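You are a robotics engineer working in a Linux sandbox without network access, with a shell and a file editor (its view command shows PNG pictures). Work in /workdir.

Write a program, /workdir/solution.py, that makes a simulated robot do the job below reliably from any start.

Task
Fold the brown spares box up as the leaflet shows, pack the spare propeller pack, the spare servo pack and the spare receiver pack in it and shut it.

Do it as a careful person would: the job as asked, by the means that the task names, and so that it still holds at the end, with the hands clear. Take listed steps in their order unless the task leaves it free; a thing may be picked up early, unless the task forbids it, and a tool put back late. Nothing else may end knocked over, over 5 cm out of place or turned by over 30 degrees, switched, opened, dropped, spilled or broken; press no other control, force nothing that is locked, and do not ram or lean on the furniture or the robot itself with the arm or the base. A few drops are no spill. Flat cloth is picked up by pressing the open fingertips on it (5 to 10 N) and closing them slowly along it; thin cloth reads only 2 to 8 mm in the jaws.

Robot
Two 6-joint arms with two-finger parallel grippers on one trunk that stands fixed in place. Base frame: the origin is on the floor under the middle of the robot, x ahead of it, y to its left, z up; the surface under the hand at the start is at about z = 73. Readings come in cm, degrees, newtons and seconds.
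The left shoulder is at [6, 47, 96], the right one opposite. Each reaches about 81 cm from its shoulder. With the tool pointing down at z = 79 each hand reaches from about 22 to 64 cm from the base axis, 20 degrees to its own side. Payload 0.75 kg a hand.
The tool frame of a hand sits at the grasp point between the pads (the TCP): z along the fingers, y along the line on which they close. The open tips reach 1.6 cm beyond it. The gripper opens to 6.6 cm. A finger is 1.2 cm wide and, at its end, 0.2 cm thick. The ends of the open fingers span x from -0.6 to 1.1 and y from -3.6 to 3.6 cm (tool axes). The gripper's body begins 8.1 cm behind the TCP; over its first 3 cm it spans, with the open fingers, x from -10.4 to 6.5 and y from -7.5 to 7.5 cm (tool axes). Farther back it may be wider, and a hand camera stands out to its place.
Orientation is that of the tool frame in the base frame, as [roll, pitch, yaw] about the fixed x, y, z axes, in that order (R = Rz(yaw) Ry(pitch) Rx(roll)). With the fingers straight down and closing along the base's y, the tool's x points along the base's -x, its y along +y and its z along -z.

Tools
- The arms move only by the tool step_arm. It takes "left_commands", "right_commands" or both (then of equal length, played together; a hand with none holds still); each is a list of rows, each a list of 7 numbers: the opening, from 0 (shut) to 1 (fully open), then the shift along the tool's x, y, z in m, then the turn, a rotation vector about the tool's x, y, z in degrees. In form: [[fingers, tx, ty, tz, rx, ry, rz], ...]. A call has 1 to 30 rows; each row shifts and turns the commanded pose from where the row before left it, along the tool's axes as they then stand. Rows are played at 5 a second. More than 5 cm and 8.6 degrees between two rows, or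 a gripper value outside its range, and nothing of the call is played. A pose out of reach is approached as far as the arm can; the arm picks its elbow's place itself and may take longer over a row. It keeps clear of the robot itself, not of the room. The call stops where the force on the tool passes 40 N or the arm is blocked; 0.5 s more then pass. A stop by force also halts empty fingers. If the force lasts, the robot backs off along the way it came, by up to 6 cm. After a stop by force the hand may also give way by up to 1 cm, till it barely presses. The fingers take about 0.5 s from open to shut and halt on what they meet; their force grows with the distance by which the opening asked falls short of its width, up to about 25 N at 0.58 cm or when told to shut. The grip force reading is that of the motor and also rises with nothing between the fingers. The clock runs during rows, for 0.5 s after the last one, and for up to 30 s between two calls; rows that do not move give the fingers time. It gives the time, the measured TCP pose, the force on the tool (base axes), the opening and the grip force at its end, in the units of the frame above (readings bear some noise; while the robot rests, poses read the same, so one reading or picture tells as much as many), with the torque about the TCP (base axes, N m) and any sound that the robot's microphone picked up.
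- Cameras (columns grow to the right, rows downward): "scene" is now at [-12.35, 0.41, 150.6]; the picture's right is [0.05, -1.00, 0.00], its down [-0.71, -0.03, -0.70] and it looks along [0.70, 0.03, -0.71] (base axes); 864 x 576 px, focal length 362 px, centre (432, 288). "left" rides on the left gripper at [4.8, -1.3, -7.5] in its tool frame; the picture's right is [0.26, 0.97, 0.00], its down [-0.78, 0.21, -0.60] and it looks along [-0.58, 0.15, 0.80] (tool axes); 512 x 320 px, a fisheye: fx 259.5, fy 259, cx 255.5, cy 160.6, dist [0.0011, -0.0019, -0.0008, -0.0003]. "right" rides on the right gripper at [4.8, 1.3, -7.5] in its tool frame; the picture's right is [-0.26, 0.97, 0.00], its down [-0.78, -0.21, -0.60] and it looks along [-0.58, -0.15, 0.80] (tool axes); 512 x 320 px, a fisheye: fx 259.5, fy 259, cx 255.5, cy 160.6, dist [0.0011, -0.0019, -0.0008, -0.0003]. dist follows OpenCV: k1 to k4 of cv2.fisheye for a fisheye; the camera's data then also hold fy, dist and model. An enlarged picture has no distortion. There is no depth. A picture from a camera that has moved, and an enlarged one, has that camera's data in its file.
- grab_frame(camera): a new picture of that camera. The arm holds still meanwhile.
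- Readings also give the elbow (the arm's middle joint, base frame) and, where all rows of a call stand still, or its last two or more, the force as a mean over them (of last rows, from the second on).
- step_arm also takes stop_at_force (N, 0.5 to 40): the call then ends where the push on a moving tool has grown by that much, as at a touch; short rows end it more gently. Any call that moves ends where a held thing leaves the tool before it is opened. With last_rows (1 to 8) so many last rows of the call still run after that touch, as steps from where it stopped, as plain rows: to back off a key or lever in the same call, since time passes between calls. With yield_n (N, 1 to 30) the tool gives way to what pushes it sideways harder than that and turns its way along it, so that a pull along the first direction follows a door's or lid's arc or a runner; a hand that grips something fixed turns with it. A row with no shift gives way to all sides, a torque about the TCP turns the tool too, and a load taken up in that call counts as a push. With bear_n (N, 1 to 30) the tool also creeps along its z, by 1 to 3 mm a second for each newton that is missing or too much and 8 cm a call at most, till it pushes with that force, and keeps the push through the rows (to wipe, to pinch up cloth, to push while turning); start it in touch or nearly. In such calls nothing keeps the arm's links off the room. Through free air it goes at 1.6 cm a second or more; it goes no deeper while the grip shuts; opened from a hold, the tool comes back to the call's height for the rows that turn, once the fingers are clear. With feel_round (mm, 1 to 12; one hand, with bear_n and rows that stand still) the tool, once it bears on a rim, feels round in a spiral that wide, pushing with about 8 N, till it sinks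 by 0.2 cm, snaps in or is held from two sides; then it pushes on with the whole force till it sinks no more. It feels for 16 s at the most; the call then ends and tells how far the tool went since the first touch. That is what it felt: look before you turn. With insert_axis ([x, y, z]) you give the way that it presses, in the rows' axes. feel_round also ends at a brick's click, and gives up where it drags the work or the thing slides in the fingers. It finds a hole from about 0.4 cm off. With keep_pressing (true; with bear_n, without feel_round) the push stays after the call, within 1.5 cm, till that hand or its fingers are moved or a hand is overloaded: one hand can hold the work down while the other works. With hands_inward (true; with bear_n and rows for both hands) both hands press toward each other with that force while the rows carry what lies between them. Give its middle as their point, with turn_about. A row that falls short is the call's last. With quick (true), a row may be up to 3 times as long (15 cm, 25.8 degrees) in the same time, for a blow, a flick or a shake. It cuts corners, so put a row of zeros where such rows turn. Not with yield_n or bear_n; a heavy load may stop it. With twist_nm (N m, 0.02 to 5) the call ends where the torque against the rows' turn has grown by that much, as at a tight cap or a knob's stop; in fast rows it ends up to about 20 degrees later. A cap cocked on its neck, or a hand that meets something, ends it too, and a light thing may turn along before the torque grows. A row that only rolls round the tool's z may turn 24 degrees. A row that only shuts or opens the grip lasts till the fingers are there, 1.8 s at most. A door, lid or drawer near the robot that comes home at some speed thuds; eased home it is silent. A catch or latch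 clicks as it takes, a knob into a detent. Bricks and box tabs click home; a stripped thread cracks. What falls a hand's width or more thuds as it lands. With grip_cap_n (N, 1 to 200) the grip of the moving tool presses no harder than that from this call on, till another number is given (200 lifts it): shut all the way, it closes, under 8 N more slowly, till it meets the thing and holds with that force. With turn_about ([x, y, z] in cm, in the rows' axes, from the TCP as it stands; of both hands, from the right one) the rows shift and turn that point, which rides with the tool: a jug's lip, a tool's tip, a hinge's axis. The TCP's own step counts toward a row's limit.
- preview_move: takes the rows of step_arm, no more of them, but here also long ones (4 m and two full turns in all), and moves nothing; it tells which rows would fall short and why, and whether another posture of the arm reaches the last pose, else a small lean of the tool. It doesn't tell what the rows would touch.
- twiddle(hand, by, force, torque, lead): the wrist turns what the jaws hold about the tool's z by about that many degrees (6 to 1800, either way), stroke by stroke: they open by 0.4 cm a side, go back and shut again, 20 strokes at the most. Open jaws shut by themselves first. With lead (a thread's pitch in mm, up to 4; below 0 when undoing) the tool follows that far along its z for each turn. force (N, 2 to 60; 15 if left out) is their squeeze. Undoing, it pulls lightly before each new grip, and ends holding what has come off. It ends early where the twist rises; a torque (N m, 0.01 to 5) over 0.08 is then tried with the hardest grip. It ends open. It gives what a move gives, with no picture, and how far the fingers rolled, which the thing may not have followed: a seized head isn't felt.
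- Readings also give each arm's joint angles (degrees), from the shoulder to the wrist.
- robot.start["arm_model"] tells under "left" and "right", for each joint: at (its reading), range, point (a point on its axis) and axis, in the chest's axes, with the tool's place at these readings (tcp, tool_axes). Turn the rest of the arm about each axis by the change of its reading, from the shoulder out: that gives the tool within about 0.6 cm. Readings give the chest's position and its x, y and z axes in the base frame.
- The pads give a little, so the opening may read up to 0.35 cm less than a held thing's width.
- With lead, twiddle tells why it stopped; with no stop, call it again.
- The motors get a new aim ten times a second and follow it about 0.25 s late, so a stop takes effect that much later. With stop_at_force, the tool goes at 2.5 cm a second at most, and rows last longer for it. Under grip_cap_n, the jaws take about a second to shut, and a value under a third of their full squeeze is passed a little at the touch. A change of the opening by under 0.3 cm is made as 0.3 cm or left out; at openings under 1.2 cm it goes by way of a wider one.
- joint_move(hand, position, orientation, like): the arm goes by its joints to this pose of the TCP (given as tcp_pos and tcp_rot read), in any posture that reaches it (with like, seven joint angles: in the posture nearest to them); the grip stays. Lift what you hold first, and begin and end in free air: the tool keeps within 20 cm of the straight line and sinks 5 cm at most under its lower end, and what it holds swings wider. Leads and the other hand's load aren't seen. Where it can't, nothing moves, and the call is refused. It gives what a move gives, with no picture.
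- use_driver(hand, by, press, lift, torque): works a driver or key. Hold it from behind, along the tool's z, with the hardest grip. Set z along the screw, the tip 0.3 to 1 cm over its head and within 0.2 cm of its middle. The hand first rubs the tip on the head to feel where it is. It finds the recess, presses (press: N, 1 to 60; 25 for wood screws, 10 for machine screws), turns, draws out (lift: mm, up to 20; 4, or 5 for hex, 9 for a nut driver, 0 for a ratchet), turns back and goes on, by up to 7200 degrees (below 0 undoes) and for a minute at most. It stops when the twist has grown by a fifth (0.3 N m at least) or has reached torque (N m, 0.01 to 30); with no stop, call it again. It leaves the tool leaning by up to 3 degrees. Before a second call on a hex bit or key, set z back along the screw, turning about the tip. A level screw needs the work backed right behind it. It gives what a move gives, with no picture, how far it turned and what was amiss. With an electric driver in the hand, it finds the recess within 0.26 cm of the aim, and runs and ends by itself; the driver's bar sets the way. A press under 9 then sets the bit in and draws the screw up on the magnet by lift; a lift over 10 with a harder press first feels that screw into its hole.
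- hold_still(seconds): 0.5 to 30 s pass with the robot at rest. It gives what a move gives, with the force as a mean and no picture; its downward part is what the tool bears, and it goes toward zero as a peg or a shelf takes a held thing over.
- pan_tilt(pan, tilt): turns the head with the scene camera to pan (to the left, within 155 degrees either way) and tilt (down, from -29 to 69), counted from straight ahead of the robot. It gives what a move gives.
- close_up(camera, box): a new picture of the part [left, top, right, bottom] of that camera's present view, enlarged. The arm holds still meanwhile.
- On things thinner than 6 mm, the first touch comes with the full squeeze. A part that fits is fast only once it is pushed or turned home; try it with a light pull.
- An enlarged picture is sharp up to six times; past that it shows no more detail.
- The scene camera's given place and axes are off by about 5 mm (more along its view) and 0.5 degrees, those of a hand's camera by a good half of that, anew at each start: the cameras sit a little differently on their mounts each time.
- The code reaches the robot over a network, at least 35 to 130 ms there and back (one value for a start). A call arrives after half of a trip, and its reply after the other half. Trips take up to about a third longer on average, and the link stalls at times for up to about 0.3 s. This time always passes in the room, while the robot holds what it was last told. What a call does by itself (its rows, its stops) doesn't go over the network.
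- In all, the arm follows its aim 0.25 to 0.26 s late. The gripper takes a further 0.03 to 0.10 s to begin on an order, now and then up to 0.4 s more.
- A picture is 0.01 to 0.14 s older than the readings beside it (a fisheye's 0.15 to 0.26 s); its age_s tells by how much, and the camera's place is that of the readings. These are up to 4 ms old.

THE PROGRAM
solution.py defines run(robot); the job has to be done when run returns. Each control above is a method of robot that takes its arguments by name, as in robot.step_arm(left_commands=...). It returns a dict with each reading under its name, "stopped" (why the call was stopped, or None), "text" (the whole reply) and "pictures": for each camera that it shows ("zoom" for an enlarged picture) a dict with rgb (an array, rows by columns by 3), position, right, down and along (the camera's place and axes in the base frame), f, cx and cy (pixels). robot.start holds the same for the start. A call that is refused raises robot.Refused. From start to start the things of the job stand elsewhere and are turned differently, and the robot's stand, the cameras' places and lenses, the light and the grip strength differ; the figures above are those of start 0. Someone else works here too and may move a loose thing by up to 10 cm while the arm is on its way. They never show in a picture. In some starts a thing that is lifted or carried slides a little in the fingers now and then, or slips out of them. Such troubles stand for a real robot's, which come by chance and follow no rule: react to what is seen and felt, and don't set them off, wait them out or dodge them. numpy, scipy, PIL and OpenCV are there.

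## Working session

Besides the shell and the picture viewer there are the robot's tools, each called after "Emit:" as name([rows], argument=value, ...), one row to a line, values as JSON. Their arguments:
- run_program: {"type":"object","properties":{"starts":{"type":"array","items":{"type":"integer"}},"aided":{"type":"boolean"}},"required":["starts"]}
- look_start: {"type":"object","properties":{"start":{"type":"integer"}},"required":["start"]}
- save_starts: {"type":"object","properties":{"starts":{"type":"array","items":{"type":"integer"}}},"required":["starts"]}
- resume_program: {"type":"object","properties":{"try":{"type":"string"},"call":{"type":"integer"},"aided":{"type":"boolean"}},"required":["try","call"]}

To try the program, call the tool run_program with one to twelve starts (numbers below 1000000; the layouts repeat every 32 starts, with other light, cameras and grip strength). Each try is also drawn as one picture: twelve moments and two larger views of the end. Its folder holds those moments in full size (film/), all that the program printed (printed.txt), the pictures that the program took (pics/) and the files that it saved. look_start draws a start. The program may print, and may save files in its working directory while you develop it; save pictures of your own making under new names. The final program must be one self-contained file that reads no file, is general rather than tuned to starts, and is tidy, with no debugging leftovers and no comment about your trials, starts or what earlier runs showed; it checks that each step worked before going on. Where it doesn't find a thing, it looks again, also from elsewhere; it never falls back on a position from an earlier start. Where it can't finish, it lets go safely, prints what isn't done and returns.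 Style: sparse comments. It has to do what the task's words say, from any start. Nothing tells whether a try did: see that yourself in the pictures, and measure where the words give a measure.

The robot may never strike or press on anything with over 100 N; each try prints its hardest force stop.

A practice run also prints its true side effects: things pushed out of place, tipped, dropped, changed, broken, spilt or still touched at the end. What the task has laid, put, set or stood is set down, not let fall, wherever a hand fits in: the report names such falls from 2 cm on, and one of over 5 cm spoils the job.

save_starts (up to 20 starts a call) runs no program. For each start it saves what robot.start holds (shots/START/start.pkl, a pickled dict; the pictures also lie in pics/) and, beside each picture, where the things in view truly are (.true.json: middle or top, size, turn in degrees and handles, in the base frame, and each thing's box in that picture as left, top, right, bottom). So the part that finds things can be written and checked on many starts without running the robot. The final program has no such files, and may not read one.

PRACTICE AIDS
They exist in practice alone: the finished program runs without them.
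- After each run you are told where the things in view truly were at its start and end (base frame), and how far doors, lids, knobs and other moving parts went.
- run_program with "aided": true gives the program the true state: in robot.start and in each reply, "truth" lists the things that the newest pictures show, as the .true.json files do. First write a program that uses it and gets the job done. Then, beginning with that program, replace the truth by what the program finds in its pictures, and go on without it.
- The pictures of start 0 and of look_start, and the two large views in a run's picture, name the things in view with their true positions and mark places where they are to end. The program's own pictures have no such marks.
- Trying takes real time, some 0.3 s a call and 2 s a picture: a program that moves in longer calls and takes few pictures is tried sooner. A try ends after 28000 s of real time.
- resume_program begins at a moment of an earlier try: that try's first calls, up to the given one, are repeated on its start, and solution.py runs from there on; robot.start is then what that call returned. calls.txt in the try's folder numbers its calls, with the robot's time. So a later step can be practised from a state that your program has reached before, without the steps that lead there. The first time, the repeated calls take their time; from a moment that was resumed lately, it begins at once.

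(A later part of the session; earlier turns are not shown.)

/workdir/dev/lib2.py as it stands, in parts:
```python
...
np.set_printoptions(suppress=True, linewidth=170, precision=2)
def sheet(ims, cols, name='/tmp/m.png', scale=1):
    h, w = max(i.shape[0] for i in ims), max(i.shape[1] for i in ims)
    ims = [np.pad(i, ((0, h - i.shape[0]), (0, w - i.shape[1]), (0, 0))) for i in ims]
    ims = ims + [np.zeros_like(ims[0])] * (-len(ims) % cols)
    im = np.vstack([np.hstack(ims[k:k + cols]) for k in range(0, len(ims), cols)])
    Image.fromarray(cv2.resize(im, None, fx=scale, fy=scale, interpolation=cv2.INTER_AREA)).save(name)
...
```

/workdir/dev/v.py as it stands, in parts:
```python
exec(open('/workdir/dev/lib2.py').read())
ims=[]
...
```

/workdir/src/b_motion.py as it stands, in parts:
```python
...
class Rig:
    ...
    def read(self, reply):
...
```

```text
truly, at the start (base frame, cm): brown spares box middle [41.3, 14.2, 73.1], turned -170.0 degrees; spare propeller pack middle [38.3, -30.1, 73.9], turned 26.0 degrees; brown spares box inside top [41.4, 14.1, 73.3], turned -170.0 degrees; spare servo pack middle [36.1, 42.8, 74.0], turned 11.0 degrees; spare receiver pack middle [52.6, 42.2, 74.0], turned 148.0 degrees; brown spares box right back ear middle [32.6, 1.0, 73.1], turned to 0.0 degrees (shut 90.0, open 0.0); brown spares box right lid wing middle [35.5, -10.0, 73.1], turned to 0.0 degrees (shut 90.0, open 0.0); brown spares box right side middle [30.5, 12.3, 73.1], turned to 0.0 degrees (shut 90.0, open 0.0); brown spares box back wall middle [43.4, 2.9, 73.1], turned to -0.0 degrees (shut 90.0, open 0.0); brown spares box lid middle [45.4, -7.9, 73.1], turned to 0.0 degrees (shut 90.0, open 0.0); brown spares box lid flap middle [47.2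, -18.3, 73.1], turned to 0.0 degrees (shut 90.0, open 0.0); brown spares box inner wall middle [38.3, 30.8, 73.1], turned to 0.0 degrees (shut 90.0, open 0.0); brown spares box right front ear middle [28.4, 23.8, 73.1], turned to -0.0 degrees (shut 90.0, open 0.0); brown spares box left back ear middle [54.2, 4.9, 73.1], turned to 0.0 degrees (shut 90.0, open 0.0); brown spares box wall top middle [38.8, 28.2, 73.1], turned to -0.0 degrees (shut 90.0, open 0.0); brown spares box left lid wing middle [55.3, -6.4, 73.1], turned to 0.0 degrees (shut 90.0, open 0.0)
truly, at the end (base frame, cm): brown spares box middle [37.4, 4.2, 73.1], turned 174.0 degrees; brown spares box inside top [37.4, 4.0, 73.3], turned 174.0 degrees; brown spares box wall top middle [38.4, 13.0, 77.9], turned to 86.6 degrees (shut 90.0, open 0.0); brown spares box front wall middle [38.5, 13.3, 75.5], turned to 89.4 degrees (shut 90.0, open 0.0); brown spares box inner wall middle [38.4, 12.6, 75.6], turned to 92.5 degrees (shut 90.0, open 0.0); brown spares box lid flap middle [38.4, 12.1, 75.6], turned to 85.8 degrees (shut 90.0, open 0.0)
truly, parts that move: brown spares box right back ear turns from 90 (shut) to 0 (open) degrees: 0 at the start, -60.6 to 160.3 on the way, 89.5 at the end; brown spares box right lid wing turns from 90 (shut) to 0 (open) degrees: 0 at the start, 0 to 154.3 on the way, 92.2 at the end; brown spares box right side turns from 90 (shut) to 0 (open) degrees: 0 at the start, 0 to 155.8 on the way, 91.4 at the end; brown spares box back wall turns from 90 (shut) to 0 (open) degrees: -0 at the start, -0.9 to 90.6 on the way, 87.4 at the end; brown spares box lid turns from 90 (shut) to 0 (open) degrees: 0 at the start, -6.6 to 93.9 on the way, 93.9 at the end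; brown spares box lid flap turns from 90 (shut) to 0 (open) degrees: 0 at the start, -61.8 to 105.5 on the way, 85.8 at the end; brown spares box inner wall turns from 90 (shut) to 0 (open) degrees: 0 at the start, 0 to 110.8 on the way, 92.5 at the end; brown spares box right front ear turns from 90 (shut) to 0 (open) degrees: -0 at the start, -60.6 to 160.6 on the way, 89.6 at the end
The box is folded, packed and shut.

start 338: the program ran to its end; ended at 889 s after 483 calls; force stops 0; side effects: none; picture: runs/124_start338/film.png
truly, at the start (base frame, cm): brown spares box middle [43.0, 0.4, 73.1], turned 148.0 degrees; spare propeller pack middle [47.9, -39.8, 73.9], turned 47.0 degrees; brown spares box inside top [42.9, 0.2, 73.3], turned 148.0 degrees; spare servo pack middle [36.1, 31.6, 74.0], turned -169.0 degrees; spare receiver pack middle [61.5, 33.8, 74.0], turned 5.0 degrees; brown spares box lid middle [31.1, -18.8, 73.1], turned to 0.0 degrees (shut 90.0, open 0.0); brown spares box back wall middle [36.9, -9.4, 73.1], turned to -0.0 degrees (shut 90.0, open 0.0); brown spares box right lid wing middle [22.4, -13.7, 73.1], turned to 0.0 degrees (shut 90.0, open 0.0); brown spares box right back ear middle [27.6, -3.6, 73.1], turned to 0.0 degrees (shut 90.0, open 0.0); brown spares box left lid wing middle [39.5, -24.3, 73.1], turned to 0.0 degrees (shut 90.0, open 0.0); brown spares box left back ear middle [46.3, -15.2, 73.1], turned to 0.0 degrees (shut 90.0, open 0.0); brown spares box right front ear middle [39.8, 16.2, 73.1], turned to -0.0 degrees (shut 90.0, open 0.0); brown spares box lid flap middle [25.6, -27.7, 73.1], turned to 0.0 degrees (shut 90.0, open 0.0); brown spares box right side middle [33.6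, 6.2, 73.1], turned to 0.0 degrees (shut 90.0, open 0.0); brown spares box left side middle [52.3, -5.4, 73.1], turned to 0.0 degrees (shut 90.0, open 0.0); brown spares box wall top middle [50.5, 12.5, 73.1], turned to -0.0 degrees (shut 90.0, open 0.0)
truly, at the end (base frame, cm): brown spares box middle [37.4, 4.2, 73.1], turned 174.0 degrees; brown spares box inside top [37.4, 4.0, 73.3], turned 174.0 degrees; brown spares box wall top middle [38.4, 13.0, 77.9], turned to 85.8 degrees (shut 90.0, open 0.0); brown spares box front wall middle [38.5, 13.3, 75.5], turned to 89.4 degrees (shut 90.0, open 0.0); brown spares box inner wall middle [38.4, 12.6, 75.6], turned to 93.3 degrees (shut 90.0, open 0.0); brown spares box lid flap middle [38.3, 12.2, 75.3], turned to 85.0 degrees (shut 90.0, open 0.0)
truly, parts that move: brown spares box lid turns from 90 (shut) to 0 (open) degrees: 0 at the start, -7.2 to 94.7 on the way, 94.7 at the end; brown spares box back wall turns from 90 (shut) to 0 (open) degrees: -0 at the start, -0.5 to 90.6 on the way, 87.5 at the end; brown spares box right lid wing turns from 90 (shut) to 0 (open) degrees: 0 at the start, 0 to 153.9 on the way, 92.1 at the end; brown spares box right back ear turns from 90 (shut) to 0 (open) degrees: 0 at the start, -39 to 158.6 on the way, 89.8 at the end; brown spares box left lid wing turns from 90 (shut) to 0 (open) degrees: 0 at the start, 0 to 154.2 on the way, 92.4 at the end; brown spares box left back ear turns from 90 (shut) to 0 (open) degrees: 0 at the start, -38.1 to 158.1 on the way, 89.9 at the end; brown spares box right front ear turns from 90 (shut) to 0 (open) degrees: -0 at the start, -39.1 to 159.5 on the way, 89.6 at the end; brown spares box lid flap turns from 90 (shut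) to 0 (open) degrees: 0 at the start, -64.5 to 116.5 on the way, 85 at the end
The box is folded, packed and shut.

start 340: the program ran to its end; ended at 896 s after 512 calls; force stops 0; side effects: none; picture: runs/124_start340/film.png
truly, at the start (base frame, cm): brown spares box middle [44.9, 5.1, 73.1], turned 166.0 degrees; spare propeller pack middle [50.8, -37.9, 73.9], turned -56.0 degrees; brown spares box inside top [44.9, 4.9, 73.3], turned 166.0 degrees; spare servo pack middle [36.5, 27.6, 74.0], turned 153.0 degrees; spare receiver pack middle [64.6, 22.2, 74.0], turned 151.0 degrees; brown spares box right lid wing middle [29.7, -14.7, 73.1], turned to 0.0 degrees (shut 90.0, open 0.0); brown spares box lid middle [39.5, -16.8, 73.1], turned to 0.0 degrees (shut 90.0, open 0.0); brown spares box right back ear middle [31.5, -3.4, 73.1], turned to 0.0 degrees (shut 90.0, open 0.0); brown spares box back wall middle [42.2, -6.1, 73.1], turned to -0.0 degrees (shut 90.0, open 0.0); brown spares box lid flap middle [37.0, -27.0, 73.1], turned to 0.0 degrees (shut 90.0, open 0.0); brown spares box right front ear middle [37.1, 19.1, 73.1], turned to -0.0 degrees (shut 90.0, open 0.0); brown spares box left lid wing middle [49.2, -19.5, 73.1], turned to 0.0 degrees (shut 90.0, open 0.0); brown spares box wall top middle [48.4, 18.9, 73.1], turned to -0.0 degrees (shut 90.0, open 0.0); brown spares box front wall middle [47.7, 16.2, 73.1], turned to -0.0 degrees (shut 90.0, open 0.0); brown spares box inner wall middle [49.0, 21.4, 73.1], turned to 0.0 degrees (shut 90.0, open 0.0); brown spares box right side middle [34.2, 7.7, 73.1], turned to 0.0 degrees (shut 90.0, open 0.0)
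truly, at the end (base frame, cm): brown spares box middle [36.9, 4.0, 73.1], turned 173.0 degrees; brown spares box inside top [36.9, 3.8, 73.3], turned 173.0 degrees; brown spares box wall top middle [37.9, 12.8, 77.9], turned to 85.4 degrees (shut 90.0, open 0.0); brown spares box front wall middle [38.0, 13.1, 75.5], turned to 89.4 degrees (shut 90.0, open 0.0); brown spares box inner wall middle [37.9, 12.4, 75.6], turned to 93.7 degrees (shut 90.0, open 0.0); brown spares box lid flap middle [37.8, 11.9, 75.3], turned to 85.0 degrees (shut 90.0, open 0.0)
truly, parts that move: brown spares box right lid wing turns from 90 (shut) to 0 (open) degrees: 0 at the start, 0 to 155 on the way, 92.6 at the end; brown spares box lid turns from 90 (shut) to 0 (open) degrees: 0 at the start, -7.4 to 94.7 on the way, 94.7 at the end; brown spares box right back ear turns from 90 (shut) to 0 (open) degrees: 0 at the start, -44.6 to 159.4 on the way, 89.4 at the end; brown spares box back wall turns from 90 (shut) to 0 (open) degrees: -0 at the start, -0.3 to 90.6 on the way, 87.5 at the end; brown spares box lid flap turns from 90 (shut) to 0 (open) degrees: 0 at the start, -62.6 to 113.1 on the way, 85 at the end; brown spares box right front ear turns from 90 (shut) to 0 (open) degrees: -0 at the start, -44.6 to 159.3 on the way, 89.6 at the end; brown spares box left lid wing turns from 90 (shut) to 0 (open) degrees: 0 at the start, 0 to 154 on the way, 92 at the end; brown spares box wall top turns from 90 (shut) to 0 (open) degrees: -0 at the start, -0 to 90.5 on the way, 85.4 at the end
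The box is folded, packed and shut.

start 347: the program ran to its end; ended at 882 s after 515 calls; force stops 0; side effects: none; picture: runs/124_start347/film.png
truly, at the start (base frame, cm): brown spares box middle [42.5, 8.6, 73.1], turned 148.0 degrees; spare propeller pack middle [60.5, -24.8, 73.9], turned 85.0 degrees; brown spares box inside top [42.4, 8.5, 73.3], turned 148.0 degrees; spare servo pack middle [43.7, 35.4, 74.0], turned 141.0 degrees; spare receiver pack middle [58.3, 31.4, 74.0], turned -86.0 degrees; brown spares box back wall middle [36.4, -1.2, 73.1], turned to -0.0 degrees (shut 90.0, open 0.0); brown spares box lid middle [30.6, -10.6, 73.1], turned to -0.0 degrees (shut 90.0, open 0.0); brown spares box left back ear middle [45.8, -6.9, 73.1], turned to 0.0 degrees (shut 90.0, open 0.0); brown spares box left lid wing middle [39.0, -16.1, 73.1], turned to 0.0 degrees (shut 90.0, open 0.0); brown spares box right back ear middle [27.1, 4.6, 73.1], turned to 0.0 degrees (shut 90.0, open 0.0); brown spares box right lid wing middle [21.9, -5.6, 73.1], turned to 0.0 degrees (shut 90.0, open 0.0); brown spares box lid flap middle [25.0, -19.5, 73.1], turned to 0.0 degrees (shut 90.0, open 0.0); brown spares box left side middle [51.8, 2.8, 73.1], turned to -0.0 degrees (shut 90.0, open 0.0); brown spares box right side middle [33.1, 14.4, 73.1], turned to 0.0 degrees (shut 90.0, open 0.0); brown spares box right front ear middle [39.3, 24.4, 73.1], turned to 0.0 degrees (shut 90.0, open 0.0); brown spares box front wall middle [48.5, 18.4, 73.1], turned to -0.0 degrees (shut 90.0, open 0.0)
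truly, at the end (base frame, cm): brown spares box middle [37.0, 3.6, 73.1], turned 172.0 degrees; brown spares box inside top [37.0, 3.4, 73.3], turned 172.0 degrees; brown spares box wall top middle [38.2, 12.3, 77.9], turned to 84.5 degrees (shut 90.0, open 0.0); brown spares box front wall middle [38.3, 12.7, 75.5], turned to 89.4 degrees (shut 90.0, open 0.0); brown spares box inner wall middle [38.2, 12.0, 75.6], turned to 94.6 degrees (shut 90.0, open 0.0); brown spares box lid flap middle [38.1, 11.5, 75.4], turned to 85.4 degrees (shut 90.0, open 0.0)
truly, parts that move: brown spares box back wall turns from 90 (shut) to 0 (open) degrees: -0 at the start, -0.1 to 90.6 on the way, 87.5 at the end; brown spares box lid turns from 90 (shut) to 0 (open) degrees: -0 at the start, -7.1 to 94.3 on the way, 94.3 at the end; brown spares box left back ear turns from 90 (shut) to 0 (open) degrees: 0 at the start, -42.3 to 159 on the way, 89.6 at the end; brown spares box left lid wing turns from 90 (shut) to 0 (open) degrees: 0 at the start, 0 to 153.7 on the way, 92.1 at the end; brown spares box right back ear turns from 90 (shut) to 0 (open) degrees: 0 at the start, -42.4 to 158.7 on the way, 89.6 at the end; brown spares box right lid wing turns from 90 (shut) to 0 (open) degrees: 0 at the start, -0.1 to 153.7 on the way, 92 at the end; brown spares box lid flap turns from 90 (shut) to 0 (open) degrees: 0 at the start, -63.8 to 111.1 on the way, 85.4 at the end; brown spares box left side turns from 90 (shut) to 0 (open) degrees: -0 at the start, -0 to 150.8 on the way, 90.8 at the end
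pack the propeller pack: the propeller pack does not lie in its place
The box is folded, packed and shut.

start 350: the program ran to its end; ended at 902 s after 485 calls; force stops 0; side effects: none; picture: runs/124_start350/film.png
truly, at the start (base frame, cm): brown spares box middle [36.1, 6.6, 73.1], turned -176.0 degrees; spare propeller pack middle [41.3, -38.1, 73.9], turned -43.0 degrees; brown spares box inside top [36.1, 6.4, 73.3], turned -176.0 degrees; spare servo pack middle [38.2, 32.7, 74.0], turned -127.0 degrees; spare receiver pack middle [56.3, 31.8, 74.0], turned -105.0 degrees; brown spares box inner wall middle [34.9, 23.4, 73.1], turned to 0.0 degrees (shut 90.0, open 0.0); brown spares box left front ear middle [46.2, 19.1, 73.1], turned to -0.0 degrees (shut 90.0, open 0.0); brown spares box wall top middle [35.1, 20.8, 73.1], turned to -0.0 degrees (shut 90.0, open 0.0); brown spares box right back ear middle [26.0, -5.6, 73.1], turned to 0.0 degrees (shut 90.0, open 0.0); brown spares box front wall middle [35.3, 18.1, 73.1], turned to -0.0 degrees (shut 90.0, open 0.0); brown spares box back wall middle [36.9, -4.9, 73.1], turned to -0.0 degrees (shut 90.0, open 0.0); brown spares box right side middle [25.1, 5.8, 73.1], turned to 0.0 degrees (shut 90.0, open 0.0); brown spares box right lid wing middle [27.7, -16.9, 73.1], turned to 0.0 degrees (shut 90.0, open 0.0); brown spares box lid middle [37.7, -15.9, 73.1], turned to 0.0 degrees (shut 90.0, open 0.0); brown spares box left back ear middle [47.9, -4.0, 73.1], turned to 0.0 degrees (shut 90.0, open 0.0); brown spares box left side middle [47.1, 7.4, 73.1], turned to 0.0 degrees (shut 90.0, open 0.0)
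truly, at the end (base frame, cm): brown spares box middle [36.9, 3.8, 73.1], turned 173.0 degrees; brown spares box inside top [36.9, 3.7, 73.3], turned 173.0 degrees; brown spares box wall top middle [38.0, 12.6, 77.9], turned to 85.5 degrees (shut 90.0, open 0.0); brown spares box front wall middle [38.1, 12.9, 75.5], turned to 89.4 degrees (shut 90.0, open 0.0); brown spares box inner wall middle [38.0, 12.2, 75.6], turned to 93.6 degrees (shut 90.0, open 0.0); brown spares box lid flap middle [37.9, 11.8, 75.4], turned to 85.5 degrees (shut 90.0, open 0.0); brown spares box right side middle [28.4, 4.9, 75.5], turned to 90.4 degrees (shut 90.0, open 0.0)
truly, parts that move: brown spares box inner wall turns from 90 (shut) to 0 (open) degrees: 0 at the start, 0 to 110.5 on the way, 93.6 at the end; brown spares box left front ear turns from 90 (shut) to 0 (open) degrees: -0 at the start, -34.4 to 160 on the way, 89.6 at the end; brown spares box wall top turns from 90 (shut) to 0 (open) degrees: -0 at the start, -0 to 95.7 on the way, 85.5 at the end; brown spares box right back ear turns from 90 (shut) to 0 (open) degrees: 0 at the start, -33.3 to 159.1 on the way, 89.9 at the end; brown spares box front wall turns from 90 (shut) to 0 (open) degrees: -0 at the start, -0 to 90.6 on the way, 89.4 at the end; brown spares box back wall turns from 90 (shut) to 0 (open) degrees: -0 at the start, -0.9 to 90.6 on the way, 87.5 at the end; brown spares box right side turns from 90 (shut) to 0 (open) degrees: 0 at the start, 0 to 148.4 on the way, 90.4 at the end; brown spares box right lid wing turns from 90 (shut) to 0 (open) degrees: 0 at the start, 0 to 154.1 on the way, 92.2 at the end
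The box is folded, packed and shut.
```

```bash
cd /workdir
cat > dev/ends.py <<'EOF'
exec(open('/workdir/dev/lib2.py').read())
import glob, os, sys
ends, packed = [], []
num = lambda p: int(os.path.basename(p).split('_')[0])
for d in sorted(glob.glob(f'/workdir/runs/{sys.argv[1]}_start*')):
    z = sorted(glob.glob(d + '/pics/*_zoom.png'), key=num)
    def lab(p):
        im = cv2.resize(np.array(Image.open(p).convert('RGB')), (300, 200), interpolation=cv2.INTER_AREA)
        cv2.putText(im, d[-3:] + ' ' + os.path.basename(p)[:3], (4, 16), 0, .5, (255, 255, 0), 1)
        return im
    k = max(k for k in map(num, glob.glob(d + '/pics/*_right.png')) if os.path.exists(f'{d}/pics/{k-1:03d}_left.png') or os.path.exists(f'{d}/pics/{k+1:03d}_left.png'))
    ends += [lab([p for p in z if num(p) < k][-1]), lab(z[-2])]
sheet(ends, 6, '/tmp/ends.png')
EOF
python3 dev/ends.py 124; sed -n 405,445p runs/124_start347/calls.txt | cut -c1-150; ls runs/124_start347/pics | grep png | sed -n '150,215p' | tr '\n' ' '
```

```text
405 721.2 s step_arm
406 726.2 s step_arm
407 728.7 s joint_move
408 728.8 s close_up
409 729.0 s close_up
410 730.8 s step_arm
411 730.8 s close_up
412 731.0 s close_up
413 733.6 s joint_move
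414 735.8 s step_arm
415 737.0 s step_arm
416 737.0 s grab_frame
417 740.1 s step_arm
418 742.2 s step_arm
419 744.0 s step_arm
420 744.0 s grab_frame
421 746.0 s step_arm
422 746.1 s close_up
423 749.4 s step_arm
424 749.4 s grab_frame
425 751.2 s step_arm
426 753.0 s step_arm
427 757.2 s step_arm
428 759.7 s joint_move
429 759.7 s close_up
430 760.1 s close_up
431 760.4 s close_up
432 760.7 s close_up
433 762.1 s joint_move
434 764.3 s step_arm
435 765.6 s step_arm
436 765.7 s grab_frame
437 768.4 s step_arm
438 770.5 s step_arm
439 772.3 s step_arm
440 772.3 s grab_frame
441 774.3 s step_arm
442 774.4 s close_up
443 780.1 s step_arm
444 780.2 s grab_frame
445 781.9 s step_arm
482_zoom.png 486_left.png 490_left.png 492_zoom.png 494_left.png 499_zoom.png 500_zoom.png 501_zoom.png 502_zoom.png 503_zoom.png 505_left.png 507_zoom.png 508_zoom.png 513_left.png 517_left.png 519_zoom.png 521_left.png 527_zoom.png 528_zoom.png 529_zoom.png 530_zoom.png 531_zoom.png 532_zoom.png 533_zoom.png 534_zoom.png 536_left.png 537_zoom.png 540_zoom.png 541_left.png 542_right.png 548_zoom.png 549_left.png 560_zoom.png 561_left.png 566_zoom.png 567_zoom.png 
```

View /tmp/ends.png

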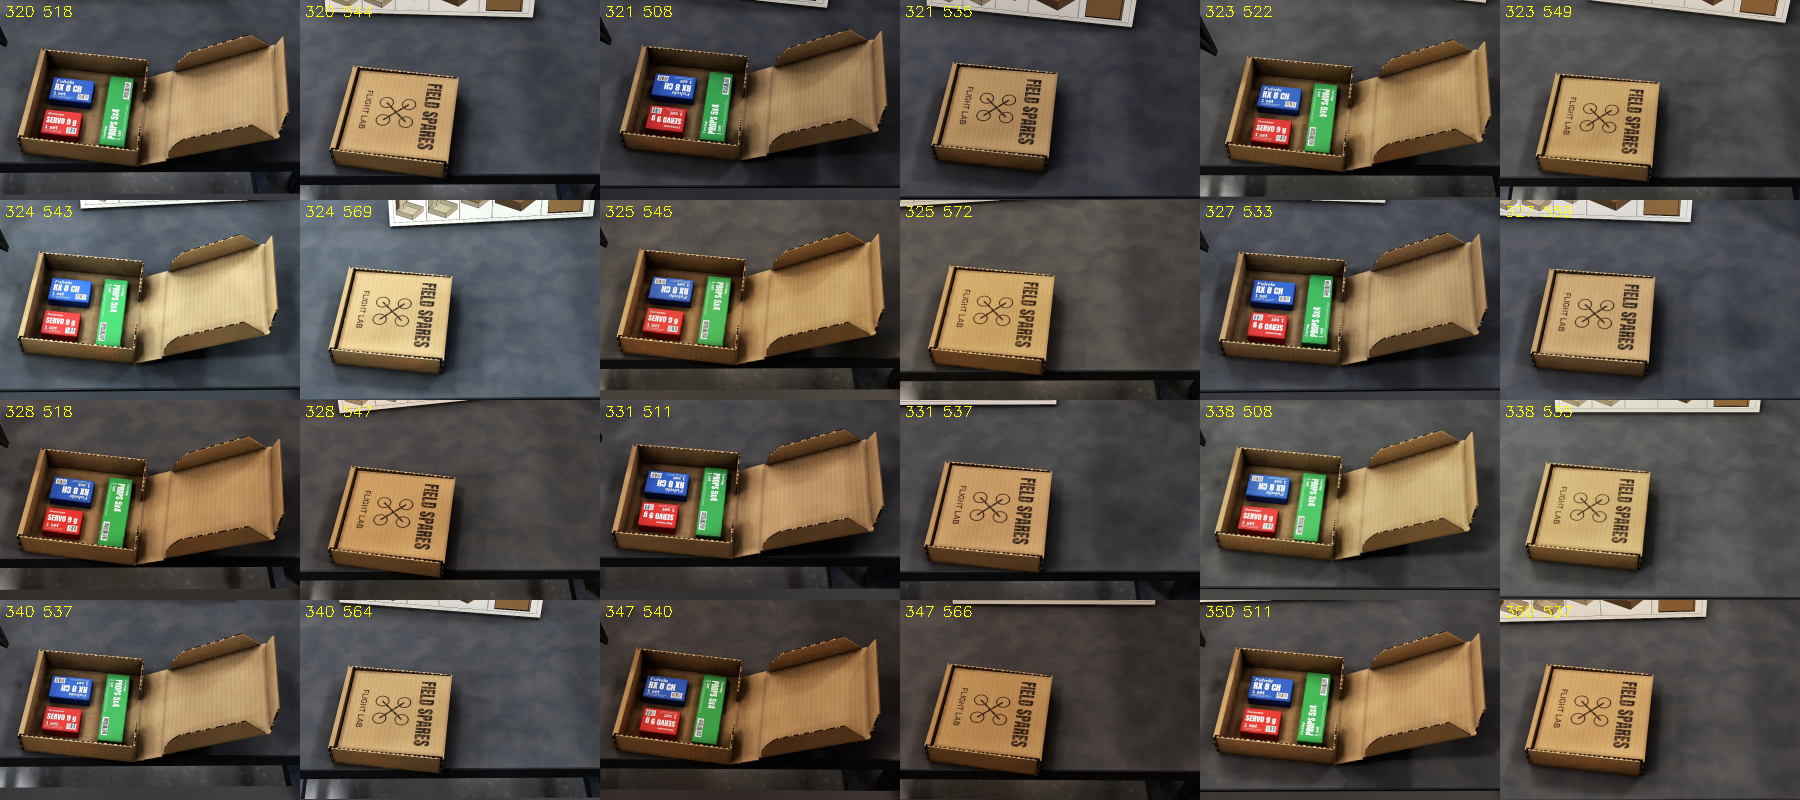

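```bash
cd /workdir && ls runs/124_start347/pics | grep png | awk -F_ '$1>=450 && $1<=482' | tr '\n' ' '; python3 - <<'EOF'
exec(open('/workdir/dev/lib2.py').read())
import glob, os
ps = [p for p in sorted(glob.glob('runs/124_start347/pics/*.png')) if 457 <= int(os.path.basename(p)[:3]) <= 482]
ims = []
for p in ps:
    im = cv2.resize(np.array(Image.open(p).convert('RGB')), (390, 250), interpolation=cv2.INTER_AREA)
    cv2.putText(im, os.path.basename(p), (4, 16), 0, .5, (255, 255, 0), 1)
    ims.append(im)
sheet(ims, 4, '/tmp/m.png')
EOF
```

```text
452_right.png 457_zoom.png 458_zoom.png 460_zoom.png 461_zoom.png 465_right.png 469_right.png 471_zoom.png 473_right.png 479_zoom.png 480_zoom.png 481_zoom.png 482_zoom.png 
```

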